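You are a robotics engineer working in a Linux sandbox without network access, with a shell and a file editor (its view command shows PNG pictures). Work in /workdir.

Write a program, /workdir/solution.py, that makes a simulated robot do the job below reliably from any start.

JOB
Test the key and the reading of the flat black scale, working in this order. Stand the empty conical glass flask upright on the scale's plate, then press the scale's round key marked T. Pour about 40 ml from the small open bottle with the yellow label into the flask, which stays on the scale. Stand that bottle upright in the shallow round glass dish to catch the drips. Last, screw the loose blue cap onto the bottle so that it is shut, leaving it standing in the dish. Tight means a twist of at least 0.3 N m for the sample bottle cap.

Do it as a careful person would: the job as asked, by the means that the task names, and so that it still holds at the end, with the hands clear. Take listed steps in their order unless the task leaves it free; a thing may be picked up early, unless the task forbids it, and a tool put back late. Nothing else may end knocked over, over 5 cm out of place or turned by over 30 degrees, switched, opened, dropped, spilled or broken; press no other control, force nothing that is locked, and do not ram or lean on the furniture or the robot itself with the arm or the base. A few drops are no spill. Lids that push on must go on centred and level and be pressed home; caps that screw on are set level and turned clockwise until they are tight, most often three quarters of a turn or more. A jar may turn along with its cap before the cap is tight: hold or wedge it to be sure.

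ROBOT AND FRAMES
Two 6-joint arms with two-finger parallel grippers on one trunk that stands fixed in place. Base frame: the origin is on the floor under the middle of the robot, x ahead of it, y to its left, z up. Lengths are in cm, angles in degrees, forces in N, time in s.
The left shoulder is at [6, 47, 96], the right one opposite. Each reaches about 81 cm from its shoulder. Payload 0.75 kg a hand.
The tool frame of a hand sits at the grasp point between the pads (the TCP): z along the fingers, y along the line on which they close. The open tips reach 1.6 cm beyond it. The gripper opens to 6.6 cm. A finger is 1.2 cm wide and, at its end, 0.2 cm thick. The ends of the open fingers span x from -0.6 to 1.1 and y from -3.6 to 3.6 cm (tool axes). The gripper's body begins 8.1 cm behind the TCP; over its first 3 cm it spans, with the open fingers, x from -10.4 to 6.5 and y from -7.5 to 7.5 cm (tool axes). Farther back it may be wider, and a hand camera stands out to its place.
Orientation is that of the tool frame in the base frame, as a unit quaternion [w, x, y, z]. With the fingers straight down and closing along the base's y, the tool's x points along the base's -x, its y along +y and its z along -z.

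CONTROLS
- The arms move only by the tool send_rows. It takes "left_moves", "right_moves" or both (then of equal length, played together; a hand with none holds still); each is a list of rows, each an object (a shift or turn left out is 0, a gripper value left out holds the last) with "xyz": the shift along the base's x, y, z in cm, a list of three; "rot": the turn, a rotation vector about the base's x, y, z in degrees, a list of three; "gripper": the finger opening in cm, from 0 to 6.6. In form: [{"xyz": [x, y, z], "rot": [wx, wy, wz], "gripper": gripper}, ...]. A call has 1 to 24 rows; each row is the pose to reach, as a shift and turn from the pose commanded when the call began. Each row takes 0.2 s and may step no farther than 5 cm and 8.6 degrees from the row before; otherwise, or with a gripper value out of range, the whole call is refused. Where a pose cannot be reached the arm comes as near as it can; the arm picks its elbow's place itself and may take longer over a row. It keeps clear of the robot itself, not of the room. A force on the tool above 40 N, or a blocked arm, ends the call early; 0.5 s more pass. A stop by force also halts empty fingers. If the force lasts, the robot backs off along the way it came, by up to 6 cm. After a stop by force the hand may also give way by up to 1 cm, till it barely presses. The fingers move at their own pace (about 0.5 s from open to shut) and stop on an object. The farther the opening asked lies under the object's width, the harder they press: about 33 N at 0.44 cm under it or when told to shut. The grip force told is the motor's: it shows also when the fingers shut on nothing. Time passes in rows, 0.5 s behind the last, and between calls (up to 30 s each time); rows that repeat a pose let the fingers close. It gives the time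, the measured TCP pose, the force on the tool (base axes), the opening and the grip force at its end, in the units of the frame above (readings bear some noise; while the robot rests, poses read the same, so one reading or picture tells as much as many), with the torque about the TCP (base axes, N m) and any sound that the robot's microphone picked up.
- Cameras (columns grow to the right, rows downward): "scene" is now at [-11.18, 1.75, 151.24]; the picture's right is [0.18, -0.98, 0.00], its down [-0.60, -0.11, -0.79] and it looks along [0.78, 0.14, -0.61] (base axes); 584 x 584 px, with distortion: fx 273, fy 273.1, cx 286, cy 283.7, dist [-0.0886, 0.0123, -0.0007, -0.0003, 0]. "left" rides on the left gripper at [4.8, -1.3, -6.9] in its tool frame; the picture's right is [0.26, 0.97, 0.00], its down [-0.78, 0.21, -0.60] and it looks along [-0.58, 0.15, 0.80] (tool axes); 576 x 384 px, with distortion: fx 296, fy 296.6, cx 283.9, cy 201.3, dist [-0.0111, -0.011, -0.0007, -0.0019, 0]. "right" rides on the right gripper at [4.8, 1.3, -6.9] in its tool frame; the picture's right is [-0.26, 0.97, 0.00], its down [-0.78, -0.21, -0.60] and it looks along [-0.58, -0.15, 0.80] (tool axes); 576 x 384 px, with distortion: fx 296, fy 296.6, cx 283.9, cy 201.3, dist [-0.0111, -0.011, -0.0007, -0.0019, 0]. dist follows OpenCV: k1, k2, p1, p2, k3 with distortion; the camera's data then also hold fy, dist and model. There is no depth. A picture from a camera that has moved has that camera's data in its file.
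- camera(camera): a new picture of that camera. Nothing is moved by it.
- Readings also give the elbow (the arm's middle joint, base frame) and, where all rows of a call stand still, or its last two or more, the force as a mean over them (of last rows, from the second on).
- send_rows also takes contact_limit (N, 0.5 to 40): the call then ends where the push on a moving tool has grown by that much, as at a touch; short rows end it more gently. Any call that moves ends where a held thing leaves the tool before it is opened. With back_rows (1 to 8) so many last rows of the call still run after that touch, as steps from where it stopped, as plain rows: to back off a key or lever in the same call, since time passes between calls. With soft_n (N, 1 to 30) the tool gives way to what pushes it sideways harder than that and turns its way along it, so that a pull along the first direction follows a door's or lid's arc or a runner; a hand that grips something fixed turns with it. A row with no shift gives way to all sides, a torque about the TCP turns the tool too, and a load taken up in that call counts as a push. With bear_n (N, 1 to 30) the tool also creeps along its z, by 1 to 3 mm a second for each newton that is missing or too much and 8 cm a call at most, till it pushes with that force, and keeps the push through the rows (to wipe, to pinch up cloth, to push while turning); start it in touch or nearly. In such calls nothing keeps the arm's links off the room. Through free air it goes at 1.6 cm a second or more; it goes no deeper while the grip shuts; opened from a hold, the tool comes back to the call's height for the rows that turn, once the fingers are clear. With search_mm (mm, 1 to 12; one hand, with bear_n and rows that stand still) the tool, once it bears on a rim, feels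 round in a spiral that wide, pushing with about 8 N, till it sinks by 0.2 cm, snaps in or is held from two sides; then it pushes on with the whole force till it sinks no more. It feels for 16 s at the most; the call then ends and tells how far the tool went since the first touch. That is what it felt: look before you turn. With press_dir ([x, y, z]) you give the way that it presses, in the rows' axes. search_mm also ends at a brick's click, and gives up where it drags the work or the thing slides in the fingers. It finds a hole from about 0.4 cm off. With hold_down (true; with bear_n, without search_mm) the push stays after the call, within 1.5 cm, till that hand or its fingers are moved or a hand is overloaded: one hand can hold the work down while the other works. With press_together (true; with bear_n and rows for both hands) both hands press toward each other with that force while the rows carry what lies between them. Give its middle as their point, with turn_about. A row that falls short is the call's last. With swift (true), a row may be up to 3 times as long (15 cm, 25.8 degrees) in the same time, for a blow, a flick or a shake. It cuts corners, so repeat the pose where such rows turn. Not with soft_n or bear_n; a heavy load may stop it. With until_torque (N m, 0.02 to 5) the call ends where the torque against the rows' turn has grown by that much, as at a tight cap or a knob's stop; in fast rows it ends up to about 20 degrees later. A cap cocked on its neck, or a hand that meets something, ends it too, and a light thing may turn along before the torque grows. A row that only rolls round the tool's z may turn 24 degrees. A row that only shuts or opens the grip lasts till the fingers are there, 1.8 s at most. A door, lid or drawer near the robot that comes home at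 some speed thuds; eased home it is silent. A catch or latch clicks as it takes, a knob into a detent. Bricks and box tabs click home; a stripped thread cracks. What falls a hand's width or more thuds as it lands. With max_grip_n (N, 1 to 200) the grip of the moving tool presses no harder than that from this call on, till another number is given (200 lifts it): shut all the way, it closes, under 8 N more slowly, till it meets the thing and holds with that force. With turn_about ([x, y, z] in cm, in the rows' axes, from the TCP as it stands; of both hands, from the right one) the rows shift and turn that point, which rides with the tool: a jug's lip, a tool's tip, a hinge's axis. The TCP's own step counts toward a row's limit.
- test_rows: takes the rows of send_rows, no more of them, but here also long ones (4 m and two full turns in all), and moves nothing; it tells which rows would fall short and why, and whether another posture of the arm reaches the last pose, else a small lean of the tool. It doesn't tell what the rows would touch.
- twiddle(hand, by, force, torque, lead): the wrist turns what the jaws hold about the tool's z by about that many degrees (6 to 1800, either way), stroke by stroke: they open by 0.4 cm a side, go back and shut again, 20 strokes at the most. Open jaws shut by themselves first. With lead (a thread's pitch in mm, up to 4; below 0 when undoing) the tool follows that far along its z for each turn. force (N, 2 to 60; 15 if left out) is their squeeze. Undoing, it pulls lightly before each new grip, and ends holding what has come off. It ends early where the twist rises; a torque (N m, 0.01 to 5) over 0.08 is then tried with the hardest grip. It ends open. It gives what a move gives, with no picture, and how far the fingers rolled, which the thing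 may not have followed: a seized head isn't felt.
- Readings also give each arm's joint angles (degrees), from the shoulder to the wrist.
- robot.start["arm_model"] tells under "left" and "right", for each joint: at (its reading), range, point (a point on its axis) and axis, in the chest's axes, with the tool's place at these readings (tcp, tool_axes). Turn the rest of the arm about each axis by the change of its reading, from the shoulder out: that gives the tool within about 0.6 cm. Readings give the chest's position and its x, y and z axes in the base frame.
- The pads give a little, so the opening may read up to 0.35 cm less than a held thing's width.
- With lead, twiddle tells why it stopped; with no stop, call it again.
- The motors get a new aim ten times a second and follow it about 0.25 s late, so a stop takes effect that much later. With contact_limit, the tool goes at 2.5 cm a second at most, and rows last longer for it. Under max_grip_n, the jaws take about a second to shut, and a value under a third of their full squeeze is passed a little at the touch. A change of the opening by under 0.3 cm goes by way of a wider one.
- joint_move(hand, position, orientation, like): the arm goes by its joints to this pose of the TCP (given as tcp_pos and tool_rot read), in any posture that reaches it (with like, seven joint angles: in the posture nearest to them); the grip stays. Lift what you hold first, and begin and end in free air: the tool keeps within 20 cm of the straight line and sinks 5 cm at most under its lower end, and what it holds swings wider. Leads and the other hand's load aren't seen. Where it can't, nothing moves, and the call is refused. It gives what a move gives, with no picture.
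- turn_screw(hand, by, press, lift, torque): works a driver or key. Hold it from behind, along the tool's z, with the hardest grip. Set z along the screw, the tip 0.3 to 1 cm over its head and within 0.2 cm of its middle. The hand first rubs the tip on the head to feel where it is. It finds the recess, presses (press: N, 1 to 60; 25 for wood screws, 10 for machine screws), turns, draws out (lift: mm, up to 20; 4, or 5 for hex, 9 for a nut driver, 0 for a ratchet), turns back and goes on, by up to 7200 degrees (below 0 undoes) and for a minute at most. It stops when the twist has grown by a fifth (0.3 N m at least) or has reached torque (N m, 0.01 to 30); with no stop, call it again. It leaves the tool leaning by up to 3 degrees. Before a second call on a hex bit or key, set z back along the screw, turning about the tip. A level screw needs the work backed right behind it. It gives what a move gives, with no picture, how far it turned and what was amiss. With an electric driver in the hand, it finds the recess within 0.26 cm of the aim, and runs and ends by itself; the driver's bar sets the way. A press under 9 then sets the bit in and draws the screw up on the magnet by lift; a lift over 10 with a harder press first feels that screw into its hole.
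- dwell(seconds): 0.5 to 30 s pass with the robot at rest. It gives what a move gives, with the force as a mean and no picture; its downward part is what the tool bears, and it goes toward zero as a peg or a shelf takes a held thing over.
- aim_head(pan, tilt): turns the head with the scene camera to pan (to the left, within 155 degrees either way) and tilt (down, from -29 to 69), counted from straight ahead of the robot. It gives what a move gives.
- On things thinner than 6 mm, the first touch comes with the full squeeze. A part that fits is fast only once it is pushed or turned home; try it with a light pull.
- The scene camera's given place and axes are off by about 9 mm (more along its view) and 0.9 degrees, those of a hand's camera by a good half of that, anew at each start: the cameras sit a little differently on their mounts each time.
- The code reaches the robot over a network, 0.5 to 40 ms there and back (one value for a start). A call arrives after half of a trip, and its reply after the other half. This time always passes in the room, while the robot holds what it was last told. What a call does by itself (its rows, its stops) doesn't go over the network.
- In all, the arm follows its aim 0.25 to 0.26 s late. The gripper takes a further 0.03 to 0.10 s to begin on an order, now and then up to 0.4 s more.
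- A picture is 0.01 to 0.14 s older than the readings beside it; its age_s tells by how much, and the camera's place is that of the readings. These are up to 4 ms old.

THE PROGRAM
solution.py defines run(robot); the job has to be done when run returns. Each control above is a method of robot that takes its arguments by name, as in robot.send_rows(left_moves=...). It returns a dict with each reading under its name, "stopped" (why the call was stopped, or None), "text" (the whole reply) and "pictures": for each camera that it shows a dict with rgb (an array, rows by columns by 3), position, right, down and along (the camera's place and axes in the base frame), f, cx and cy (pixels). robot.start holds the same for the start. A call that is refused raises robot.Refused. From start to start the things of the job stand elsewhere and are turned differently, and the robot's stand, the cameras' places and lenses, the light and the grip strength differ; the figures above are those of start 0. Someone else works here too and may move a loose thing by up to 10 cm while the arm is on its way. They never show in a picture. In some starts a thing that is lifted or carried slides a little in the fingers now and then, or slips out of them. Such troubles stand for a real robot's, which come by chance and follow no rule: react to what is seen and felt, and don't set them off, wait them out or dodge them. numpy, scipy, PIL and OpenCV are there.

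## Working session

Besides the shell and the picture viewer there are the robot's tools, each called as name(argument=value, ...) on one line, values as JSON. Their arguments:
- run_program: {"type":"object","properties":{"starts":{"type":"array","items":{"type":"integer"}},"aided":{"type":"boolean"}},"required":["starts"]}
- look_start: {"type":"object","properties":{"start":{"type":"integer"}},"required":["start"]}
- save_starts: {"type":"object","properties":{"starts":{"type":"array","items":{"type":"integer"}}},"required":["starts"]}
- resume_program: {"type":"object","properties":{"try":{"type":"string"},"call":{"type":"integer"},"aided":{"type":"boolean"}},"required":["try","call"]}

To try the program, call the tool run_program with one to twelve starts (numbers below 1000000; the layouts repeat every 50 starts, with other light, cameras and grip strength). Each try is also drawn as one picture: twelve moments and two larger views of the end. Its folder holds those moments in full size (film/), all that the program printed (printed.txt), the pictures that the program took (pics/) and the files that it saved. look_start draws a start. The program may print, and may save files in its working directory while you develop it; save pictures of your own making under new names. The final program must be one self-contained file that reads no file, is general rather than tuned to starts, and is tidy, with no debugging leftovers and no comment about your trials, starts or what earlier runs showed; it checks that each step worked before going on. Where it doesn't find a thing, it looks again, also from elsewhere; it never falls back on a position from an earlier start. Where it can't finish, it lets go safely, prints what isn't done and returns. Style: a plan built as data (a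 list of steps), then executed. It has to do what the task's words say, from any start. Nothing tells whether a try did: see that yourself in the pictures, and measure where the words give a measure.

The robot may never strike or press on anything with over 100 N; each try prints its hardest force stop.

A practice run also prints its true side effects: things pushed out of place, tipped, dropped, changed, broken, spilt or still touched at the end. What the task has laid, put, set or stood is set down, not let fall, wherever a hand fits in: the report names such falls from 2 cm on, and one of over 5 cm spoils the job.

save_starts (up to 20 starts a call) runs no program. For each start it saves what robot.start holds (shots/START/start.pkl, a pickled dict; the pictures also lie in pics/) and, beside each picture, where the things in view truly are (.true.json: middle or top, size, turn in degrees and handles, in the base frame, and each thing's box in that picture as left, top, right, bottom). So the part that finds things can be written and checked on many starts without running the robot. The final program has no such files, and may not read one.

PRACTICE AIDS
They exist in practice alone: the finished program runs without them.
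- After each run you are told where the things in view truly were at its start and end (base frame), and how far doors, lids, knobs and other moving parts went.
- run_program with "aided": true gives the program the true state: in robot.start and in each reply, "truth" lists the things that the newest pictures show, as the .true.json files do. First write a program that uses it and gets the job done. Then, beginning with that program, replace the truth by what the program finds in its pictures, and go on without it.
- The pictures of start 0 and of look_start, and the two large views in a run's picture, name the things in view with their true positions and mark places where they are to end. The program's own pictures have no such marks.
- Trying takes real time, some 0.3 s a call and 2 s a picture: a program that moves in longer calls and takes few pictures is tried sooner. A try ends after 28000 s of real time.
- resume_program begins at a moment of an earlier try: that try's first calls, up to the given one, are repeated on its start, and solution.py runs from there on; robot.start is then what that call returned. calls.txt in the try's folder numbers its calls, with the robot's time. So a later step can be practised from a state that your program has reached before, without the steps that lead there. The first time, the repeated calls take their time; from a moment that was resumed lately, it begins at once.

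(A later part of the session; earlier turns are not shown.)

```bash
cd /workdir && cat src/a_head.py src/b_geom.py src/d_things.py src/h_plan.py
```

```text
"""Weigh about 40 ml of a sample into a flask, stand the bottle in its dish and cap it.

Lengths are in cm and angles in degrees. Places are given in the bench frame: its origin lies on
the table under the middle of the scale, x points from the display to the scale's back, z is up.
Each arm learns where it stands in that frame from its own camera's pictures of the scale.
"""
from copy import copy
from dataclasses import dataclass
from itertools import product

import cv2
import numpy as np
from scipy.ndimage import gaussian_filter1d, map_coordinates
from scipy.optimize import least_squares
from scipy.spatial.distance import cdist
from scipy.spatial.transform import Rotation

def note(*a,**k): pass

# ---------------------------------------------------------------- geometry

UP = np.array([0.0, 0.0, 1.0])


class Trouble(Exception):
    """A step did not work out this time."""


def rotation(vector):
    return Rotation.from_rotvec(np.array(vector, float), degrees=True).as_matrix()


def rotation_vector(matrix):
    return Rotation.from_matrix(matrix).as_rotvec(degrees=True)


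def about_x(angle):
    return rotation([angle, 0, 0])


def about_y(angle):
    return rotation([0, angle, 0])


def about_z(angle):
    return rotation([0, 0, angle])


def norm(vectors):
    return np.linalg.norm(vectors, axis=-1)


def unit(vectors):
    return vectors / (norm(vectors)[..., None] + 1e-9)


def level(vectors):
    return vectors * np.array([1.0, 1.0, 0.0])


def at_height(point, height):
    return level(point) + height * UP


def heading(vector):
    return np.degrees(np.arctan2(vector[1], vector[0]))


def tilt_of(axis):
    return np.degrees(np.arccos(np.clip(axis[2], -1, 1)))


def span(half, step):
    return np.arange(-half, half + step / 2, step)


def lattice(*axes):
    """All combinations of the given values, one to a row."""
    return np.stack(np.meshgrid(*axes, indexing="ij"), -1).reshape(-1, len(axes)).astype(float)


UPPER_ARM = np.array([5.955, 0.0, 30.0])
FOREARM = 30.0
WRIST_TO_TCP = 19.98
JOINT_RANGE = np.array([[-170, -100, 25, -165, 7, -168], [170, 68, 172, 165, 120, 168]])


def chain(q):
    """The tool's place and axes, and each joint's place and axis, counted from the shoulder."""
    waist = about_z(q[0])
    upper = waist @ about_y(q[1])
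    lower = upper @ about_y(q[2] - 90) @ about_x(q[3])
    tool = lower @ about_y(q[4] + 90) @ about_z(q[5])
    elbow = upper @ UPPER_ARM
    wrist = elbow + FOREARM * lower[:, 0]
    pivots = np.array([np.zeros(3), np.zeros(3), elbow, wrist, wrist, wrist])
    axes = np.array([UP, waist[:, 1], waist[:, 1], lower[:, 0], lower[:, 1], tool[:, 2]])
    return wrist + WRIST_TO_TCP * tool[:, 2], tool, pivots, axes


def tool_axes(azimuth, pitch, roll=0.0):
    """Fingers toward the azimuth, pitched down from level, then rolled about themselves."""
    return about_z(azimuth) @ about_y(pitch + 90) @ about_z(roll)


def inverse(tcp, tool):
    """Joint angles for a tool pose counted from the shoulder, or None if it is out of reach."""
    wrist = tcp - WRIST_TO_TCP * tool[:, 2]
    upper, set_back = norm(UPPER_ARM), np.degrees(np.arctan2(UPPER_ARM[0], UPPER_ARM[2]))
    cosine = (wrist @ wrist - upper**2 - FOREARM**2) / (2 * upper * FOREARM)
    if abs(cosine) > 1:
        return None
    bend = np.arccos(cosine)
    lift = np.degrees(np.arctan2(FOREARM * np.sin(bend), upper + FOREARM * cosine))
    arm = heading(wrist), tilt_of(unit(wrist)) - lift - set_back, np.degrees(bend) + set_back
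    rest = (about_z(arm[0]) @ about_y(arm[1] + arm[2] - 90)).T @ tool
    twist = np.degrees(np.arctan2(rest[1, 2], -rest[2, 2]))
    rest = about_x(-twist) @ rest
    pitch, roll = np.arctan2(-rest[2, 2], rest[0, 2]), np.arctan2(rest[1, 0], rest[1, 1])
    q = np.array([*arm, twist, np.degrees(pitch), np.degrees(roll)])
    return q if (JOINT_RANGE[0] <= q).all() and (q <= JOINT_RANGE[1]).all() else None



def ease(q):
    """How far a posture is from being awkward: 0 if it is, 2 or more if it is an easy one.

    The wrist is kept bent: when it is nearly straight, the hand strays from where it is read.
    """
    return min((q[2] - 38) / 8, (q[4] - 13) / 3.5, *(JOINT_RANGE[1] - abs(q))[3:] / [10, 3, 5])

# ---------------------------------------------------------------- round things


@dataclass(frozen=True)
class Shape:
    """A round thing by the lines that it shows, with heights counted from its foot."""

    name: str
    radius: float
    top_radius: float
    height: float
    weight: float
    walls: tuple  # straight stretches of its profile: radius and height at either end, points
    rings: tuple  # radius, height, how far round it shows from the front, points
    blue: bool = False

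    def outline(self, feet, axes, eye):
        """Points of its lines and their directions, for rows of poses."""
        feet, axes = feet[:, None], np.broadcast_to(axes, feet.shape)[:, None]
        above = ((eye - feet) * axes).sum(-1, keepdims=True)
        front = eye - feet - above * axes
        away, front = norm(front)[..., None], unit(front)
        side = np.cross(axes, front)
        points, directions = [], []
        for (r0, z0, r1, z1, count), sign in product(self.walls, (1, -1)):
            r, z = np.linspace([r0], [r1], count), np.linspace([z0], [z1], count)
            slope = (r1 - r0) / (z1 - z0)
            angle = sign * np.arccos(np.clip((r + slope * (above - z)) / away, -1, 1))
            spoke = np.cos(angle) * front + np.sin(angle) * side
            points.append(feet + r * spoke + z * axes)
            directions.append(slope * spoke + axes)
        for r, z, arc, count in self.rings:
            angle = np.radians(np.linspace([-arc], [arc], 2 * count + 1)[1::2])
            points.append(feet + r * (np.cos(angle) * front + np.sin(angle) * side) + z * axes)
            directions.append(np.cos(angle) * side - np.sin(angle) * front)
        return np.concatenate(points, 1), np.concatenate(directions, 1)

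    def face(self, foot, axis, eye):
        """Points on the side of it that faces the eye."""
        profile = sorted([(wall[i + 1], wall[i]) for wall in self.walls for i in (0, 2)]
                         + [(z, abs(r)) for r, z, *_ in self.rings])
        heights = np.arange(-0.1, self.height + 0.2, 0.1)[:, None, None]
        spokes = rotation(np.outer(span(70, 10), axis)) @ unit(np.cross(axis, np.cross(eye - foot, axis)))
        return (foot + heights * axis + np.interp(heights, *zip(*profile)) * spokes).reshape(-1, 3)

    def hull(self, foot, axis):
        """Points on its surface."""
        side = unit(np.cross(axis, [0, 1, 0]))
        spokes = rotation(np.outer(np.arange(0, 360, 20), axis)) @ side
        sections = np.linspace([self.radius, 0], [self.top_radius, self.height], 4)
        return np.concatenate([foot + r * spokes + z * axis for r, z in sections])

    def gaps(self, foot, points):
        """How far the points are from it when it stands upright."""
        heights = points[:, 2] - foot[2]
        radii = np.interp(heights, [0, 0.7 * self.height], [self.radius, self.top_radius])
        return np.maximum(norm(level(points - foot)) - radii, heights - self.height)


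FLASK = Shape("flask", 4.2, 2.0, 14.5, 1.2, walls=((4.05, 0.9, 1.8, 9.9, 14), (1.65, 11, 1.65, 13.2, 5)),
              rings=((1.8, 14.4, 180, 24), (4.2, 0.1, 100, 20)))
BOTTLE = Shape("bottle", 2.8, 2.4, 9.35, 1.7, walls=((2.8, 0.6, 2.8, 4.8, 9), (2.1, 7.7, 2.1, 8.9, 4)),
               rings=((1.95, 9.35, 180, 24), (2.28, 6.8, 100, 16), (2.72, 0.2, 90, 14)))
DISH = Shape("dish", 3.8, 3.8, 1.5, 0.3, walls=(), rings=((3.7, 1.45, 180, 48), (3.7, 0.1, 70, 10)))


def with_cap(name, radius, weight, z):
    """A thing that is known by the blue cap, whose lower edge is z above its foot."""
    return Shape(name, radius, 2.6, z + 2.5, weight, walls=((2.58, z + 0.2, 2.58, z + 1.9, 5),),
                 rings=((-2.45, z + 2.4, 80, 20), (2.6, z, 80, 20)), blue=True)


CAP_SEAT = 7.65  # height of the cap's lower edge where the thread takes it
CAP = with_cap("cap", 2.6, 0.1, 0.0)
CAPPED = with_cap("capped bottle", 2.8, 0.7, CAP_SEAT)


def line_field(view, blue, blur):
    """At each pixel a complex number: twice the angle of the line there, and how plain it is (to 1)."""
    rgb = np.log(cv2.GaussianBlur(view.rgb, (0, 0), 0.7) + 40)
    image = rgb[..., 2] - rgb[..., :2].mean(2) if blue else rgb.mean(2)
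    dx, dy = cv2.Scharr(image, -1, 1, 0) / 32, cv2.Scharr(image, -1, 0, 1) / 32
    xx, yy, xy = (cv2.GaussianBlur(part, (0, 0), blur) for part in (dx * dx, dy * dy, dx * dy))
    return (yy - xx - 2j * xy) / (xx + yy + (0.06 if blue else 0.015) * np.sqrt(xx + yy) + 1e-9)


class Finder:
    """Scores poses of a shape by how well its outline lies on the lines in some views."""

    def __init__(self, shape, views, blur=0.8):
        self.shape, self.views = shape, views
        self.fields = [line_field(view, shape.blue, blur) for view in views]

    def scores(self, feet, axes=UP, order=1):
        total, count = 0.0, 12.0
        for view, field in zip(self.views, self.fields):
            points, directions = self.shape.outline(feet, axes, view.place)
            at = view.pixels(points)
            along = unit(view.pixels(points + 0.02 * directions) - at) @ [1, -1j]
            shown = sample(view.free, at, 0)
            total = total + ((sample(field, at, order) * along**2).real * shown).sum(1)
            count = count + shown.sum(1)
        return total / np.sqrt(count * (12 + len(self.views) * shown.shape[1]))


def locate(shape, views, places):
    """The foot of the upright shape that fits best at or near one of the places, and its score."""
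    rough = Finder(shape, views, 1.6).scores(places, order=0)
    near = lattice(span(0.2, 0.2), span(0.2, 0.2), [0])
    feet = (places[np.argsort(-rough)[:40], None] + near).reshape(-1, 3)
    finder = Finder(shape, views)
    feet = feet[finder.scores(feet).argmax()] + lattice(span(0.2, 0.04), span(0.2, 0.04), [0])
    scores = finder.scores(feet)
    return feet[scores.argmax()], scores.max()


# ---------------------------------------------------------------- plan

ATTEMPTS = 4
# What each step is for, the function that does it and checks it, and its arguments.
PLAN = [
    ("find the scale", find_scale),
    ("learn how the right arm stands", calibrate, "right"),
    ("find the bottle, the dish and the cap", survey, "right", BOTTLE, DISH, CAP),
    ("learn how the left arm stands", calibrate, "left"),
    ("find the flask", survey, "left", FLASK),
    ("stand the flask on the scale", stand_flask),
    ("press the key marked T", press_key),
    ("pour about 40 ml into the flask", pour),
    ("stand the bottle in the dish", stand_bottle),
    ("set the cap on the bottle", lay_cap),
    ("bring the dish within reach of both hands", bring_near),
    ("screw the cap tight", tighten),
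    ("push the dish back to its place", put_back),
    ("look the work over", look_over),
    ("move the hands clear", Bench.clear_hands),
]
GIVING_UP = [("let go", Bench.recover), PLAN[-1]]


def carry_out(bench, purpose, action, *arguments):
    """Try a step a few times. Gives whether it worked."""
    for attempt in range(ATTEMPTS):
        note("STEP", action.__name__)
        try:
            if attempt:
                bench.recover()
            action(bench, *arguments)
            return True
        except Trouble as trouble:
            note("TROUBLE", trouble)
            print(f"Could not {purpose}: {trouble}.")
    return False


def run(robot):
    bench = Bench(robot)
    for index, step in enumerate(PLAN):
        if not carry_out(bench, *step):
            for last_step in GIVING_UP:
                carry_out(bench, *last_step)
            print("Not done: " + "; ".join(purpose for purpose, *_ in PLAN[index:]) + ".")
            return
    print("The job is done.")
```

```bash
cd /workdir && cat src/g_steps.py
```

```text
# ---------------------------------------------------------------- steps

# The hand's height, pitch, yaw and roll for the right arm's pictures of the scale.
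SCALE_VIEWS = [(21, 85, 0, 0), (21, 75, 0, 80), (21, 75, 0, -80), (22, 55, 0, -60), (25, 25, -24, -160), (21, 58, 0, 0)]


def find_scale(bench):
    for pan in (None, 0, 15, -15):
        if pan is not None:
            bench.link.call("aim_head", pan=pan, tilt=45)
        frame = find_bench(bench.link.view("scene"))
        if frame:
            bench.arms = {hand: Arm(bench.link, hand, *frame) for hand in ("right", "left")}
            return
    raise Trouble("the scale is not to be seen")


def calibrate(bench, hand):
    """Learn from pictures of its fingers and of the scale how an arm truly stands."""
    arm = bench.arms[hand]
    arm.model, arm.sightings = arm.nominal, {}
    shots = []
    for height, pitch, yaw, roll in SCALE_VIEWS:
        arm.move(arm.viewpoint(np.array([-5, 0, SCALE_TOP]), height, pitch, -arm.side * yaw, -arm.side * roll))
        shots.append((arm.joints(), bench.link.view(hand)))
    fingers = copy(shots[0][1])
    fingers.grey = np.sort([view.grey for _, view in shots], 0)[-2:].mean(0)
    fingers.place, fingers.axes = arm.mount
    shifts = span(1.4, 0.2)
    arm.learn(None, fingers, align(fingers, finger_edges(float(arm.read("opening"))),
                                   lattice(shifts, shifts, shifts, [0], [0], [0]), np.repeat([0.5, 0.4], 3)))
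    for rough in (True, False):
        for index, (q, view) in enumerate(shots):
            view = arm.placed(view, *arm.pose(q))
            shifts = span(rough * (4 if len(arm.sightings) > 1 else 7), 0.5)
            guesses = lattice(shifts, shifts, [0], [0], [0], span(6 * rough, 3))
            leeway = np.repeat([2.0, 4.0] if rough else [0.4, 0.8], 3)
            arm.learn(q, view, align(view, scale_edges(view.place), guesses, leeway))
    note("sightings", len(arm.sightings), arm.model - arm.nominal)
    if len(arm.sightings) < 5:
        raise Trouble(f"the {hand} camera does not show the scale clearly")


def survey(bench, hand, *shapes):
    arm = bench.arms[hand]
    views = list(bench.sweep(arm))
    for shape in shapes:
        foot = bench.spot(arm, shape, views)
        if foot is None:
            bench.find(arm, shape)
        else:
            bench.feet[shape] = foot
    bench.park(arm)


def stand_flask(bench):
    """Stand the flask on the plate, a little toward the right arm if that one has far to reach."""
    left, right = bench.left, bench.right
    spot = PAN - np.clip(norm(level(PAN - right.model[:3])) - 68, 0, 3.6) * right.outward(PAN)
    bench.pick(left, FLASK, spot + 2.7 * UP)
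    bench.set_down(left, spot, 2.7)
    bench.find(left, FLASK)
    if norm(bench.feet[FLASK] - spot) > 1.5:
        raise Trouble("the flask does not stand on the plate")


def watch(bench, pitch=70):
    """The left hand's picture of the display and the flask."""
    q = bench.left.viewpoint(DISPLAY, 20, pitch)
    if effort(bench.left.joints(), q) > 0.5:
        bench.go(bench.left, q)
    return bench.left.look()


def weigh(bench):
    """The scale's reading once it has settled."""
    for pitch in (70, 80, 60):
        readings = [read_display(watch(bench, pitch))]
        while len(readings) < 12 and readings.count(None) < 4:
            bench.link.call("dwell", seconds=1)
            readings.append(read_display(bench.left.look()))
            if readings[-1] is not None and readings[-1] == readings[-2]:
                return readings[-1]
    raise Trouble("the display is not legible")


def press_key(bench):
    right = bench.right
    watch(bench)
    right.grip(0)

    def over_key(pitch, roll, heights=(7, 4, 2)):
        return [right.posture(KEY + height * UP, pitch, 0, roll, TIP) for height in heights]

    lean = bench.roomiest(right, over_key, product((65, 75, 55, 45), (0, 45, -45, 90, -90)))
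    high, low, *pressing = over_key(*lean, (7, 1, *np.arange(0, -2.5, -0.4)))
    bench.go(right, high)
    right.move(low, exact=True)
    clicked = any("click" in right.glide(q, 0.5).get("heard", "") for q in pressing)
    right.move(high)
    right.move(right.raised(high, TRAVEL_HEIGHT))
    right.grip(OPEN)
    if not clicked or weigh(bench) != 0:
        raise Trouble("the key did not set the scale to zero")


DOSE, GRAMS_PER_DEGREE = 40, 3.1
BRIM_TILT, FIRST_TILT, LAST_TILT = 66, 76, 95


def lip_of(foot, axis):
    return foot + BOTTLE.height * axis + 1.85 * unit(axis * axis[2] - UP)


def pouring(arm, mouth, tilt, start, joints):
    """The posture that tilts the bottle with its lip over the mouth, changing only the given joints."""
    def misfit(angles):
        q = start.copy()
        q[joints] = angles
        foot, axis = arm.load_pose(q)
        aim = mouth + np.interp(tilt, [60, 70, 81], [2.0, 1.5, 1.2]) * UP - 0.3 * unit(level(axis))
        return np.r_[lip_of(foot, axis) - aim, tilt_of(axis) - tilt,
                     0.3 * (chain(q)[1] - chain(start)[1])[:, 2], 0.03 * min(0, q[2] - 40), 0.1 * min(0, q[4] - 17)]

    q = start.copy()
    q[joints] = least_squares(misfit, start[joints]).x
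    return q


def pour(bench):
    """Tip the bottle over the flask, step by step, till the scale shows the dose."""
    right = bench.right
    grams = weigh(bench)
    if grams >= DOSE - 3:
        return
    bench.find(right, FLASK)
    bench.pick(right, BOTTLE)
    mouth = bench.feet[FLASK] + FLASK.height * UP

    def tip(tilt, speed):
        right.move(pouring(right, mouth, tilt, right.joints(), [0, 3, 4, 5]), speed)
        right.look_at_load()
        note("tip", tilt, right.joints())

    right.move(right.raised(right.joints(), 18), 0.6)
    bench.check_grip(right)
    aside = pouring(right, mouth, FIRST_TILT, right.posture(mouth, 14, -22, -80, easy=True), list(range(6)))
    way_back = [aside + [-3.5, 0, 0, 0, 0, 25]]
    right.move(way_back[0], 0.6, exact=True)
    bench.check_grip(right)
    bench.confirm(FLASK, watch(bench))
    try:
        tip(BRIM_TILT - 3, 0.3)
        way_back.insert(0, right.joints())
        tip(BRIM_TILT, 0.3)
        tilt = FIRST_TILT
        while grams < DOSE - 1 and tilt < LAST_TILT and right.follow_load():
            tip(tilt, 0.5)
            grams = weigh(bench)
            tilt += np.clip((DOSE + 1 - grams) / GRAMS_PER_DEGREE, 1, 6)
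    finally:
        for q in way_back:
            right.move(q, 0.8)
    grams = weigh(bench)
    print(f"The scale shows {grams} g.")
    if grams < DOSE - 3:
        raise Trouble("the flask has got too little")


def check_in_dish(bench, bottle):
    view = bench.find(bench.right, bottle)
    dish, score = bench.locate_near(DISH, [view], bench.feet[bottle], 1.5)
    if score < 0.25 or norm(level(dish - bench.feet[bottle])) > 1.4:
        raise Trouble("the bottle does not stand in the dish")
    bench.feet[DISH] = dish


def stand_bottle(bench):
    right = bench.right
    bench.pick(right, BOTTLE)
    bench.find(right, DISH)
    bench.set_down(right, bench.feet[DISH] + DISH_FLOOR * UP, 2.7, leeway=0.7)
    check_in_dish(bench, BOTTLE)
    bench.dish_home = bench.feet[DISH]


# The cap's way onto the neck: its lean, and how far its near edge is beyond the neck's and above the rim.
HOOKING = [(18, -0.5, 0.9), (18, -0.5, -0.7), (14, 0.3, -0.7), (0, 0.1, -0.8)]


def lay_cap(bench):
    """Hook the leaning cap over the near side of the neck, which centres it, and let it down level."""
    right = bench.right
    bench.park(bench.left)
    bench.pick(right, CAP, bench.feet[BOTTLE] + (CAP_SEAT + 5) * UP)
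    bench.find(right, BOTTLE)
    foot = bench.feet[BOTTLE]
    yaw = bench.hover(right, foot + CAP_SEAT * UP, 3.5)
    bench.check_grip(right)
    bench.locate_near(BOTTLE, [right.look()], foot, 0.5)
    near_edge = right.held.foot + 2.3 * np.cross(right.held.axis, [0, 1, 0])
    ahead = np.cross(right.pose()[1][:, 1], UP)
    for lean, beyond, above in HOOKING:
        place = foot + (beyond - 2.3) * ahead + (BOTTLE.height + above) * UP
        right.move(right.posture(place, right.held.pitch - lean, yaw, 0, near_edge), 0.3, beyond < 0)
        right.look_at_load()
    bench.feel_down(right, foot[2] + CAP_SEAT)
    right.look_at_load()
    bench.release(right)
    del bench.feet[CAP]
    bench.feet[CAPPED] = bench.feet.pop(BOTTLE)
    bench.find(right, CAPPED)


STEADYING = [(12, yaw, 4.8) for yaw in (20, -20, 26, -26, 34)]


def shared_spot(bench):
    """The nearest place for the bottle where the left hand can hold it and the right one turn its cap."""
    left, right = bench.left, bench.right
    foot = bench.feet[CAPPED]
    spots = foot + lattice(span(24, 1), span(24, 1), [0])
    ways = np.linspace(foot, spots, 10)[1:, :, :2]
    spots = spots[(spots[:, 0] >= min(foot[0], TABLE_FRONT + 4))
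                  & (norm(np.maximum(abs(ways) - SCALE_HALF, 0)) > DISH.radius + 1).all(0)]
    strain = sum(np.maximum(norm(level(spots - arm.model[:3])) - reach, 0) ** 2
                 for arm, reach in ((left, 75), (right, 49)))
    for spot in spots[np.argsort(norm(spots - foot) + 2 * strain)][:60]:
        try:
            bench.roomiest(left, lambda *o: bench.approach(left, spot, *o)[-1:], STEADYING, bench.stack(foot))
            return spot
        except Trouble:
            continue
    raise Trouble("there is no place for the dish that both hands reach")


def slide(bench, spot):
    """Push the dish along the table by the bottle that stands in it."""
    right = bench.right
    if norm(level(spot - bench.feet[CAPPED])) < 1.2:
        return
    right.held = bench.take(right, CAPPED, [(40, -24, 3.6)])
    start = right.load_pose()[0] - 0.1 * UP
    end = at_height(spot, start[2])
    try:
        for foot in *np.linspace(start, end + 0.8 * unit(end - start), int(norm(end - start) / 4) + 2)[1:], end:
            right.move(right.upright(foot, -24), 0.4)
    finally:
        bench.feet[DISH] = level(right.load_pose()[0])
        bench.release(right)
    check_in_dish(bench, CAPPED)


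def bring_near(bench):
    bench.park(bench.right)
    spot = shared_spot(bench)
    note("spot", spot - bench.feet[CAPPED])
    slide(bench, spot)


def put_back(bench):
    check_in_dish(bench, CAPPED)
    slide(bench, bench.dish_home)


STROKE = 80
TIGHT, TWIST_PER_DEGREE = 0.55, 0.025  # N m as the wrist reads it, of which up to 0.1 are its own friction


def turn_cap(arm, end):
    """Roll the hand clockwise to a joint angle, in smaller steps as the twist grows. Gives the twist."""
    twist = 0.0
    tw = []
    while twist < TIGHT and arm.joints()[5] < end - 2:
        q = arm.joints()
        q[5] = min(q[5] + np.clip((TIGHT - twist) / TWIST_PER_DEGREE, 3, 20), end)
        arm.move(q)
        twist = -arm.torques()[5]
        tw.append(twist)
    note("  twists", np.array(tw))
    return twist


def tighten(bench):
    """The left hand holds the bottle, the right one turns the cap with its free side toward the left."""
    left, right = bench.left, bench.right
    bench.park(right)
    bench.take(left, CAPPED, STEADYING)
    facing = heading(left.pose()[1][:, 2]) - heading(right.outward(bench.feet[CAPPED]))
    bench.take(right, CAPPED, [(90, facing + STROKE / 2, CAP_SEAT + 1.8)])
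    start = right.joints()
    for _ in range(10):
        twist = turn_cap(right, start[5] + STROKE)
        bench.cap_turn += right.joints()[5] - start[5]
        if twist >= TIGHT:
            break
        right.grip(6.2)
        right.move(start, 1.5)
        right.grip(0)
    if twist < TIGHT or bench.cap_turn < 150:
        raise Trouble("the cap does not run down its thread")
    print(f"The cap is tight after {bench.cap_turn:.0f} degrees; the wrist reads {twist:.2f} N m.")
    for arm in (right, left):
        bench.release(arm)
        bench.park(arm)


def look_over(bench):
    bench.park(bench.right)
    bench.confirm(FLASK, watch(bench))
    print(f"The flask stands on the scale, which shows {weigh(bench)} g.")
```

```bash
cd /workdir && cat src/e_arm.py
```

```text
# ---------------------------------------------------------------- arms

OPEN, EMPTY = 6.6, 2.0  # the widest opening, and the one under which the fingers hold nothing
PAD = np.array([0.2, 0.0, 0.6])  # the middle between the pads, in the tool frame
TIP = np.array([0.3, 0.0, 1.6])
SLIDE_COST = (0.02, 0.15, 0.008)  # likeness that a slide along a held thing, across it or a pivot has to gain
SOFTNESS = np.array([0.25, 0.39, 0.21, 0.8, 0.8, 1.5])  # degrees that a joint trails per N m
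# How far off an arm's figures may be: shoulder's place, joint readings, camera's place and turn.
MODEL_LEEWAY = np.repeat([3, 0.15, 2, 0.5, 2.5, 0.5, 0.4], [2, 1, 1, 2, 3, 3, 3])
STRETCHED = 56  # the elbow's reading below which the arm is near full stretch
POSE_SCATTER = np.repeat([0.07, 0.15], 3)
SIGHT_LINE = unit(np.array([-0.38, -0.13, 0.92]))  # passes between the right hand's open fingers
SIDE_SIGHT = unit(np.array([-0.11, -0.55, 0.82]))  # passes beside what the right hand holds
HAND_BODY = np.concatenate([
    lattice([-2.7, 0, 2.7], span(7.5, 1.5), [-8.1, -10.5]),  # rail
    lattice([4.7, 6.5], span(3, 1.5), [-8.1, -9.5]),  # camera
    lattice(span(2.2, 2.2), span(2, 2), [-1.2, 1.2]) @ about_y(-25) + [-9, 0, -11.8],  # box opposite the camera
    lattice([-3.5, 0, 3.5], [-3, 0, 3], [-12, -15, -18, -21, -23]),  # motor and wrist
])


class Load:
    """A held thing, with its foot and axis in the tool frame and its picture from when it was gripped."""

    def __init__(self, shape, foot, axis, view):
        self.shape, self.foot, self.axis = shape, foot, axis
        self.as_gripped = foot, axis, view

    @property
    def pitch(self):
        """The hand's pitch at which the thing is upright."""
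        return np.degrees(np.arctan2(-self.axis[2], -self.axis[0]))

    def follow(self, view):
        """See in a new picture how it lies by now. Gives how far it has slid and pivoted."""
        foot, axis, first = self.as_gripped
        points, best = self.shape.face(foot, axis, first.place), np.zeros(3)
        points = points[sample(first.free, first.pixels(points), 0) > 0]
        for blur, marks, moves in ((2.5, points[::2], lattice(span(2.7, 0.15), [0], span(30, 3))),
                                   (1.2, points, lattice(span(0.25, 0.05), span(0.4, 0.1), span(4, 1)))):
            before = sample(line_field(first, self.shape.blue, blur), first.pixels(marks))
            moves = moves + best
            turns = rotation(np.outer(moves[:, 2], [0, 1, 0]))
            axes = turns @ axis
            shifts = PAD - turns @ PAD + moves[:, :1] * axes + moves[:, 1:2] * np.cross(axes, [0, 1, 0])
            pixels = view.pixels(marks @ turns.transpose(0, 2, 1) + shifts[:, None])
            now = sample(line_field(view, self.shape.blue, blur) * view.free, pixels, 0)
            likeness = (now @ before.conj()).real / (abs(before) ** 2).sum()
            index = np.argmax(likeness - abs(moves) @ SLIDE_COST)
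            best = moves[index]
        self.foot, self.axis = turns[index] @ foot + shifts[index], axes[index]
        note("  fit", self.shape.name, float(likeness[index]), best)
        return norm(best[:2]), abs(best[2])


class Link:
    """The robot together with its latest readings."""

    def __init__(self, robot):
        self.robot = robot
        self.readings = robot.start

    def call(self, control, **arguments):
        try:
            reply = getattr(self.robot, control)(**arguments)
        except self.robot.Refused as refusal:
            raise Trouble(f"{control} was refused: {refusal}") from refusal
        if "clock" in reply:
            self.readings = reply
        return reply

    def view(self, camera):
        return View(self.call("camera", camera=camera)["pictures"][camera])


class Arm:
    """One arm with its camera, in the bench frame. A posture is six joint angles as they are read."""

    def __init__(self, link, hand, origin, yaw):
        self.link, self.hand = link, hand
        self.side = 1 if hand == "left" else -1
        self.held = None
        self.drag = np.ones(6)
        tcp, tool = self.read_pose()
        view = View(link.robot.start["pictures"][hand])
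        self.mount = (view.place - tcp) @ tool, tool.T @ view.axes
        shoulder = link.robot.start["arm_model"][hand]["point"][1]
        self.shoulder = np.add(shoulder, link.readings["chest position"])
        self.nominal = np.r_[(self.shoulder - origin) @ about_z(yaw), -yaw, np.zeros(11)]
        self.model = self.nominal.copy()
        self.sightings = {}
        self.home = self.joints()

    def read(self, name):
        return np.array(self.link.readings[f"{self.hand}_{name}"])

    def read_pose(self):
        return self.read("tcp_pos"), Rotation.from_quat(np.roll(self.read("tool_rot"), -1)).as_matrix()

    def joints(self):
        """The present posture, sharpened by the finer reading of the TCP."""
        signs = [-1, 1, 1, -1, 1, -1] if self.hand == "left" else 1
        q = np.delete(self.read("joint angles"), 2) * signs
        tcp, _, pivots, axes = chain(q)
        miss = self.read("tcp_pos") - self.shoulder - tcp
        return q + np.degrees(miss @ np.linalg.pinv(np.cross(axes, tcp - pivots), 0.08))

    def pose(self, q=None, model=None):
        model = self.model if model is None else model
        tcp, tool = chain((self.joints() if q is None else q) + model[3:9])[:2]
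        return model[:3] + tcp, tool

    def camera_on(self, tcp, tool, model):
        return tcp + tool @ (self.mount[0] + model[9:12]), tool @ rotation(model[12:]) @ self.mount[1]

    def outward(self, point):
        return unit(level(point - self.model[:3]))

    def solve(self, tcp, tool):
        q = inverse(tcp - self.model[:3], tool)
        if q is None:
            raise Trouble(f"a place is out of the {self.hand} arm's reach")
        return q - self.model[3:9]

    def drawn_in(self, tcp, tool):
        """The posture for a pose, moved toward the shoulder or away from it till it is an easy one."""
        wrist = tcp - WRIST_TO_TCP * tool[:, 2] - self.model[:3]
        far = norm(level(wrist))
        easy = np.clip(far, 16, np.sqrt(max(54**2 - wrist[2] ** 2, 16**2)))
        return self.solve(tcp + (easy - far) * unit(level(wrist)), tool)

    def posture(self, point, pitch, yaw=0.0, roll=0.0, offset=(0, 0, 0), easy=False):
        """The posture that brings the tool's offset to the point; yaw counts from the arm's plane."""
        aside = tool_axes(yaw, pitch, roll)[1] @ (offset + WRIST_TO_TCP * UP)
        way = level(point - self.model[:3])
        azimuth = heading(way) - np.degrees(np.arcsin(np.clip(aside / norm(way), -1, 1)))
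        tool = tool_axes(azimuth + yaw, pitch, roll)
        return (self.drawn_in if easy else self.solve)(point - tool @ offset, tool)

    def shifted(self, q, back=0.0, up=0.0):
        """The posture with the hand drawn back along its fingers and lifted."""
        tcp, tool = self.pose(q)
        return self.solve(tcp - back * tool[:, 2] + up * UP, tool)

    @staticmethod
    def sunk(q, depth):
        """The posture with the hand lowered by the shoulder alone, which keeps it best on its line."""
        return q + [0, np.degrees(depth / norm(level(chain(q)[0]))), 0, 0, 0, 0]

    def raised(self, q, height):
        tcp, tool = self.pose(q)
        return self.drawn_in(at_height(tcp, max(height, tcp[2])), tool)

    def upright(self, foot, yaw=0.0):
        """The posture in which the held thing stands upright at that place."""
        return self.posture(foot, self.held.pitch, yaw, 0, self.held.foot)

    def holds(self, shape):
        return self.held is not None and self.held.shape is shape

    def load_pose(self, q=None):
        tcp, tool = self.pose(q)
        return tcp + tool @ self.held.foot, tool @ self.held.axis

    def friction(self, q):
        """The middle and the half width of the band of motor torques within which each joint sticks."""
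        tcp, _, pivots, axes = chain(q)
        far = norm(level(pivots[3]))
        weight = np.cross(axes, tcp - pivots) @ UP * (-self.held.shape.weight / 100 if self.held else 0)
        return (weight + [0, 0.0225 * far - 0.15, 0.2, 0, 0, 0],
                self.drag * [0.3, 1.0 + 0.042 * far, 2, 0.09, 0.37, 0.07])

    def torques(self):
        _, _, pivots, axes = chain(self.joints())
        at_rest = f"{self.hand}_mean force" in self.link.readings and not self.link.readings["stopped"]
        force = self.read("mean force" if at_rest else "wrist_force")
        return np.r_[np.cross(axes[:3], pivots[3] - pivots[:3]) @ force / 100, axes[3:] @ self.read("torque")]

    @staticmethod
    def aim(q, torques):
        """The command under which the soft joints stand at q while the motors read these torques."""
        sag = norm(level(chain(q)[0])) * np.array([0, 0.016, 0.008, 0, 0, 0])
        return q - sag - SOFTNESS * torques

    def send(self, rows, **options):
        return self.link.call("send_rows", **{f"{self.hand}_moves": rows}, **options)

    def glide(self, goal, speed=1.0, **options):
        """One call that eases the joints to a posture, leading each of them by its friction."""
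        start = self.joints()
        drive = np.sign(goal - start) * (abs(goal - start) > 0.06)
        if goal[2] < STRETCHED:
            drive[1:3] += 0.5 * drive[2:0:-1] * (drive[1:3] == 0)
        aims = [self.aim(start, self.torques())]
        count = int(effort(start, goal) / speed + 1.6)
        for share in 0.5 - 0.5 * np.cos(np.linspace(0, np.pi, count + 1)[1:]):
            q = start + share * (goal - start)
            middle, half = self.friction(q)
            aim = self.aim(q, middle - drive * half)
            aims += list(np.linspace(aims[-1], aim, int(effort(aims[-1], aim) / 2) + 2)[1:])
        poses = [chain(aim)[:2] for aim in aims + aims[-1:] * 2]
        rows = [{"xyz": (tcp - poses[0][0]).tolist(), "rot": rotation_vector(tool @ poses[0][1].T).tolist()}
                for tcp, tool in poses[1:]]
        return self.send(rows, **options)

    def move(self, goal, speed=1.0, exact=False):
        """Go to a posture; if exact, take out what friction has left over."""
        start = self.joints()
        stages = list(np.linspace(0, 1, int(effort(start, goal) / speed / 17) + 2)[1:])
        stages += [(bend - start[2]) / (goal[2] - start[2]) for bend in range(STRETCHED + 2, 30, -7)
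                   if min(start[2], goal[2]) + 3 < bend < max(start[2], goal[2]) - 1]
        for share in sorted(stages):
            self.advance(start + share * (goal - start), speed)
        for _ in range(3 * exact):
            q = self.joints()
            here, there = chain(q)[0], chain(goal)[0]
            q[:2] += heading(there) - heading(here), tilt_of(unit(there)) - tilt_of(unit(here))
            if abs(norm(there) - norm(here)) > 0.15:
                self.advance(goal, speed)
            elif norm(chain(q)[0] - here) > 0.12:
                self.advance(q, speed)

    def advance(self, goal, speed):
        """Near full stretch, shoulder and elbow take turns: their joint friction would read as a collision."""
        way = goal - self.joints()
        in_turns = min(goal[2], goal[2] - way[2]) < STRETCHED and way[1] * way[2] < -0.004
        speed = min(speed, 0.55) if in_turns else speed
        for resting in 1 + np.argsort(-way[1:3]) if in_turns else [None]:
            stop = self.glide(np.where(np.arange(6) == resting, self.joints(), goal), speed)["stopped"]
            if stop:
                raise Trouble(f"the {self.hand} arm {stop}")
        shortfall = (goal - self.joints()) * np.sign(way) / (SOFTNESS * self.friction(goal)[1])
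        self.drag = np.clip(self.drag + 0.3 * shortfall.clip(-0.3, 0.3) * (abs(way) > 0.15), 0.5, 1.6)

    def grip(self, opening):
        self.send([{"gripper": opening}, {}, {}])
        return float(self.read("opening"))

    def fingers(self):
        return [on_finger(FINGER_HULL, side, float(self.read("opening"))) for side in (1, -1)]

    def load(self):
        return [self.held.shape.hull(self.held.foot, self.held.axis)] if self.held else []

    def body(self, q=None):
        """Points on the hand and on what it holds."""
        tcp, tool = self.pose(q)
        fingers = [np.linspace(corners[0], corners, 5).reshape(-1, 3) for corners in self.fingers()]
        return tcp + np.concatenate([HAND_BODY, *fingers, *self.load()]) @ tool.T

    def placed(self, view, tcp, tool, load=()):
        """The hand's view with its camera on a tool pose, and the fingers and the load masked."""
        view = copy(view)
        view.place, view.axes = self.camera_on(tcp, tool, self.model)
        view.free = np.ones_like(view.free)
        for part in (*self.fingers(), *load):
            view.hide(tcp + part @ tool.T)
        return view

    def look(self):
        return self.placed(self.link.view(self.hand), *self.pose(), self.load())

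    def look_at_load(self):
        """The hand's view in the tool frame."""
        return self.placed(self.link.view(self.hand), np.zeros(3), np.eye(3))

    def follow_load(self):
        """Allow for a slide of the held thing in the fingers. Gives whether the grip is still a good one."""
        held = self.held
        if self.read("opening") < EMPTY:
            raise Trouble(f"the {held.shape.name} has slipped out")
        if held.shape is FLASK:  # it hangs by its neck and is carried high enough for any slide
            return True
        if held.shape is BOTTLE and self.read("opening") < 4.7:  # the fingers have closed on its neck
            held.foot = PAD - (BOTTLE.height - 0.6) * held.axis
            return False
        slide, pivot = held.follow(self.look_at_load())
        return slide < (0.6 if held.shape is CAP else 0.9) and pivot < 10

    def viewpoint(self, target, height, pitch, yaw=0.0, roll=0.0):
        """A posture with the TCP at that height from which the target shows between the fingers."""
        sight = (SIDE_SIGHT if self.held else SIGHT_LINE) * [1, -self.side, 1]
        rise = tool_axes(0, pitch, roll)[2]
        distance = (target[2] - height - rise @ self.mount[0]) / (rise @ sight)
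        return self.posture(target, pitch, yaw, roll, self.mount[0] + distance * sight, easy=True)

    def learn(self, q, view, covariance):
        """Refit the arm's model with one more sighting: of the scale from q, or of the fingers."""
        if covariance is None:
            return
        scatter = POSE_SCATTER * ([0.4, 0.4, 0.4, 1, 1, 1] if q is None else 1)
        weight = np.linalg.inv(np.linalg.cholesky(covariance + np.diag(scatter**2)))
        self.sightings[str(q)] = q, view.place, view.axes, weight

        def misfit(model):
            gaps = [(model - self.nominal) / MODEL_LEEWAY]
            for q, seen_place, seen_axes, weight in self.sightings.values():
                hand = (np.zeros(3), np.eye(3)) if q is None else self.pose(q, model)
                place, axes = self.camera_on(*hand, model)
                gaps.append(weight @ np.r_[place - seen_place, rotation_vector(axes @ seen_axes.T)])
            return np.concatenate(gaps)

        self.model = least_squares(misfit, self.model, loss="soft_l1", f_scale=2, ftol=1e-4).x


def effort(start, goal):
    """How many rows a move between two postures takes at the usual pace."""
    (tcp0, tool0), (tcp1, tool1) = chain(start)[:2], chain(goal)[:2]
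    turn = max(norm(rotation_vector(tool1 @ tool0.T)), *abs(goal - start) * [1, 1, 1, 0.7, 1, 0.7])
    return max(norm(tcp1 - tcp0) / 2.2, turn / 4)
```

```bash
cd /workdir && cat src/f_skills.py
```

```text
# ---------------------------------------------------------------- handling

TRAVEL_HEIGHT = 22.0
HOOD_POST, HOOD_FLOOR = np.array([1.5, 41.0]), 14.0  # corner of the post, front of the things in the hood
DISH_FLOOR = 0.4
YAWS = {FLASK: (0, 20, 26, -20), BOTTLE: (-24, 24, -40, 40), CAP: (0, -30, 30, -60, 60, -90, 90)}
# Pitch and yaw of the hand, and the height at which it grips, in the order of preference.
GRASPS = {
    FLASK: list(product((42, 32, 22, 14), YAWS[FLASK], (12.0,))),
    BOTTLE: list(product((30, 35, 40), YAWS[BOTTLE], (3.0,))),
    CAP: list(product((90, 80, 70, 60, 50), YAWS[CAP], (1.45,))),
}
LIFTS = {FLASK: 4.7, BOTTLE: 3.5, CAP: 3.5}


class Bench:
    """The two arms and the things on the table, with the skills that the steps share."""

    def __init__(self, robot):
        self.link = Link(robot)
        self.arms = {}
        self.feet = {}
        self.dish_home = None
        self.cap_turn = 0.0

    @property
    def left(self):
        return self.arms["left"]

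    @property
    def right(self):
        return self.arms["right"]

    def stack(self, foot):
        """The things that stand at a place, in or on one another."""
        return [shape for shape, other in self.feet.items() if norm(level(other - foot)) < 2]

    def grounded(self, shape, places):
        """The places at the height of what lies below each: the table, the scale or the dish."""
        places = level(places)
        if shape is not DISH and DISH in self.feet:
            places[norm(places - self.feet[DISH]) < 2.5, 2] = DISH_FLOOR
        places[(abs(places[:, :2]) < SCALE_HALF).all(1), 2] = SCALE_TOP
        return places

    def locate_near(self, shape, views, foot, reach):
        return locate(shape, views, self.grounded(shape, foot + lattice(span(reach, 0.5), span(reach, 0.5), [0])))

    def room(self, arm, q, but=()):
        """The least distance from the hand in a posture to the furniture, the things and the other hand."""
        points = arm.body(q)
        gaps = [np.maximum((abs(points[:, :2]) - SCALE_HALF).max(1), points[:, 2] - SCALE_TOP),
                HOOD_FLOOR + 0.3 * points[:, 2] - points[:, 0],
                (HOOD_POST - points[:, :2]).max(1)]
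        gaps += [shape.gaps(foot, points) for shape, foot in self.feet.items()
                 if shape not in but and not arm.holds(shape)]
        gaps += [cdist(points, other.body()).min(1) - 0.5 for other in self.arms.values() if other is not arm]
        return np.min(gaps)

    def roomiest(self, arm, make, options, but=(), enough=2.0):
        """The first option whose postures leave enough room and reach, or else the one that leaves most."""
        rated = []
        for option in options:
            try:
                spare = [min(self.room(arm, q, but), ease(q)) for q in make(*option)]
            except Trouble:
                continue
            rated.append((min(spare), option))
            if min(spare) >= enough:
                break
        room, option = max(rated, key=lambda entry: entry[0], default=(0, None))
        if room < 2.6: note("room", arm.hand, np.array(option), room)
        if room < 0.3:
            raise Trouble(f"the {arm.hand} hand has no room or no reach there")
        return option

    def go(self, arm, goal, but=(), **options):
        """Move to a posture, over the top of the things if the straight way is too tight."""
        start = arm.joints()
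        rooms = [self.room(arm, q, but) for q in np.linspace(start, goal, 16)]
        if min(rooms) < min(2.5, rooms[0], rooms[-1]) - 0.3:
            note("detour", min(rooms))
            for q in (start, goal):
                arm.move(arm.raised(q, TRAVEL_HEIGHT), options.get("speed", 1.0))
        arm.move(goal, **options)

    def park(self, arm):
        self.go(arm, arm.posture(np.array([-14, 32 * arm.side, TRAVEL_HEIGHT]), 70, easy=True))

    def look_at(self, arm, shape, foot):
        """A picture of the place from close by."""
        target = foot + shape.height / 2 * UP
        height = foot[2] + shape.height + (9 if arm.held else 6)
        pitches = (60, 45) if arm.holds(BOTTLE) else (75, 60, 45)
        options = product(height + np.array([0, 5, 10]), pitches, (0,), (0, 30))
        self.go(arm, arm.viewpoint(target, *self.roomiest(arm, lambda *o: [arm.viewpoint(target, *o)], options)))
        return arm.look()

    def sweep(self, arm):
        """Pictures of the arm's half of the table."""
        for y in (14, 23, 32):
            self.go(arm, arm.viewpoint(np.array([-7, y * arm.side, 0]), TRAVEL_HEIGHT, 60 if arm.held else 85))
            yield arm.look()

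    def spot(self, arm, shape, views):
        """Where the thing seems to be in pictures from afar, or None."""
        ys = np.arange(-10 if shape is CAP else 8, 45, 0.5) * arm.side
        places = lattice(np.arange(TABLE_FRONT, TABLE_BACK, 0.5), ys, [0])
        foot, score = locate(shape, views, self.grounded(shape, places))
        return foot if score > 0.17 else None

    def guesses(self, arm, shape):
        yield self.feet.get(shape)
        for view in self.sweep(arm):
            yield self.spot(arm, shape, [view])

    def find(self, arm, shape):
        """Look at a thing from close by; if it is not where it was, search for it. Gives the view."""
        for guess in self.guesses(arm, shape):
            for _ in range(0 if guess is None else 3):
                view = self.look_at(arm, shape, guess)
                foot, score = self.locate_near(shape, [view], guess, 12)
                if norm(foot - guess) < 2 and score > 0.3:
                    self.feet[shape] = foot
                    return view
                if norm(foot - guess) < 2 or score < 0.2:
                    break
                guess = foot
        raise Trouble(f"the {shape.name} is not to be seen")

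    def confirm(self, shape, view):
        """Make sure that a new picture still shows the thing where it was found."""
        if self.locate_near(shape, [view], self.feet[shape], 0.5)[1] < 0.25:
            raise Trouble(f"the {shape.name} is no longer where it was seen")
        return view

    @staticmethod
    def approach(arm, foot, pitch, yaw, height):
        """Postures along the fingers' line, the last of which has them round the thing."""
        final = arm.posture(foot + height * UP, pitch, yaw, offset=PAD)
        return [arm.shifted(final, back) for back in ((3.5, 0) if pitch > 55 else (8, 4, 0))]

    def take(self, arm, shape, grasps, bound_for=()):
        """Find a standing thing and grip it in a way that also suits the places it is bound for."""
        arm.grip(OPEN)
        above = self.find(arm, shape)
        foot = self.feet[shape]

        def postures(pitch, yaw, height):
            later = [arm.posture(place + height * UP, pitch, yaw, offset=PAD) for place in bound_for]
            return self.approach(arm, foot, pitch, yaw, height) + later

        grasp = self.roomiest(arm, postures, grasps, self.stack(foot), 1.5)
        standoff = arm.pose(self.approach(arm, foot, *grasp)[0])[0]
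        self.go(arm, arm.posture(standoff, max(grasp[0], 58), grasp[1], easy=grasp[0] < 58))
        near = self.confirm(shape, arm.look())
        foot = self.feet[shape] = self.locate_near(shape, [above, near], foot, 0.5)[0]
        *way, final = self.approach(arm, foot, *grasp)
        for q in way:
            arm.move(q, 0.8)
        arm.move(final, 0.6, exact=True)
        if not (2.6 if shape is FLASK else 4.6) < arm.grip(0) < 5.9:
            raise Trouble(f"the fingers did not close on the {shape.name}")
        tcp, tool = arm.pose()
        return Load(shape, (foot - tcp) @ tool * [1, 0, 1], unit(tool[2] * [1, 0, 1]), arm.look_at_load())

    def pick(self, arm, shape, *bound_for):
        if not arm.holds(shape):
            arm.held = self.take(arm, shape, GRASPS[shape], bound_for)
            arm.move(arm.shifted(arm.joints(), up=LIFTS[shape]), 0.5)
        self.check_grip(arm)

    def check_grip(self, arm):
        """Put the held thing back where it stood if it has slid too far in the fingers."""
        shape = arm.held.shape
        if not arm.follow_load():
            self.set_down(arm, self.feet[shape], 3)
            raise Trouble(f"the {shape.name} has slid in the fingers")

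    def hover(self, arm, foot, height):
        """Carry the held thing to that height over a place. Gives the hand's yaw there."""
        yaw, = self.roomiest(arm, lambda yaw: [arm.upright(foot + up * UP, yaw) for up in (height, 1.5)],
                             product(YAWS[arm.held.shape]), self.stack(foot), 1.2)
        self.go(arm, arm.upright(foot + height * UP, yaw), speed=0.6)
        return yaw

    def set_down(self, arm, foot, height, leeway=3.0):
        """Lower the held thing from a height over a place, and let go if it stands within the leeway."""
        yaw = self.hover(arm, foot, height)
        arm.follow_load()
        above = arm.sunk(arm.upright(foot, yaw), -height)
        arm.move(above, 0.5, exact=True)
        if self.feel_down(arm, foot[2]) > leeway:
            arm.move(above, 0.5)
            raise Trouble(f"the {arm.held.shape.name} did not come to stand where it should")
        self.release(arm)

    @staticmethod
    def feel_down(arm, floor):
        """Lower the held thing gently till it stays behind. Gives how far it then is above the floor."""
        start = arm.joints()
        height = gap = asked = arm.load_pose()[0][2] - floor
        gaps = []
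        while gap - asked < 0.8:
            asked = min(asked, gap) - 0.45
            if asked < -3:
                raise Trouble(f"the {arm.held.shape.name} has met nothing to stand on")
            arm.glide(arm.sunk(start, height - asked))
            gap = arm.load_pose()[0][2] - floor
            gaps.append((gap, gap - asked))
        note("down", *np.array(gaps).T.round(1))
        return gap

    def release(self, arm):
        """Open the fingers and draw them back from what they held."""
        if arm.held:
            self.feet[arm.held.shape], = self.grounded(arm.held.shape, arm.load_pose()[0][None])
        arm.held = None
        arm.glide(arm.joints())
        arm.grip(OPEN)
        q = arm.joints()
        for back in (3.5,) if arm.pose()[1][2, 2] < -0.82 else (4, 8):
            arm.move(arm.shifted(q, back), 0.6)

    def recover(self):
        """After a trouble, open and draw back each hand that has no hold of a load."""
        for arm in self.arms.values():
            if arm.read("opening") < (EMPTY if arm.held else OPEN - 0.3):
                self.release(arm)

    def clear_hands(self):
        """Put down what the hands hold, each thing where it last stood, and move them out of the way."""
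        for arm in self.arms.values():
            if arm.held:
                self.set_down(arm, self.feet[arm.held.shape], 3)
            self.park(arm)
```

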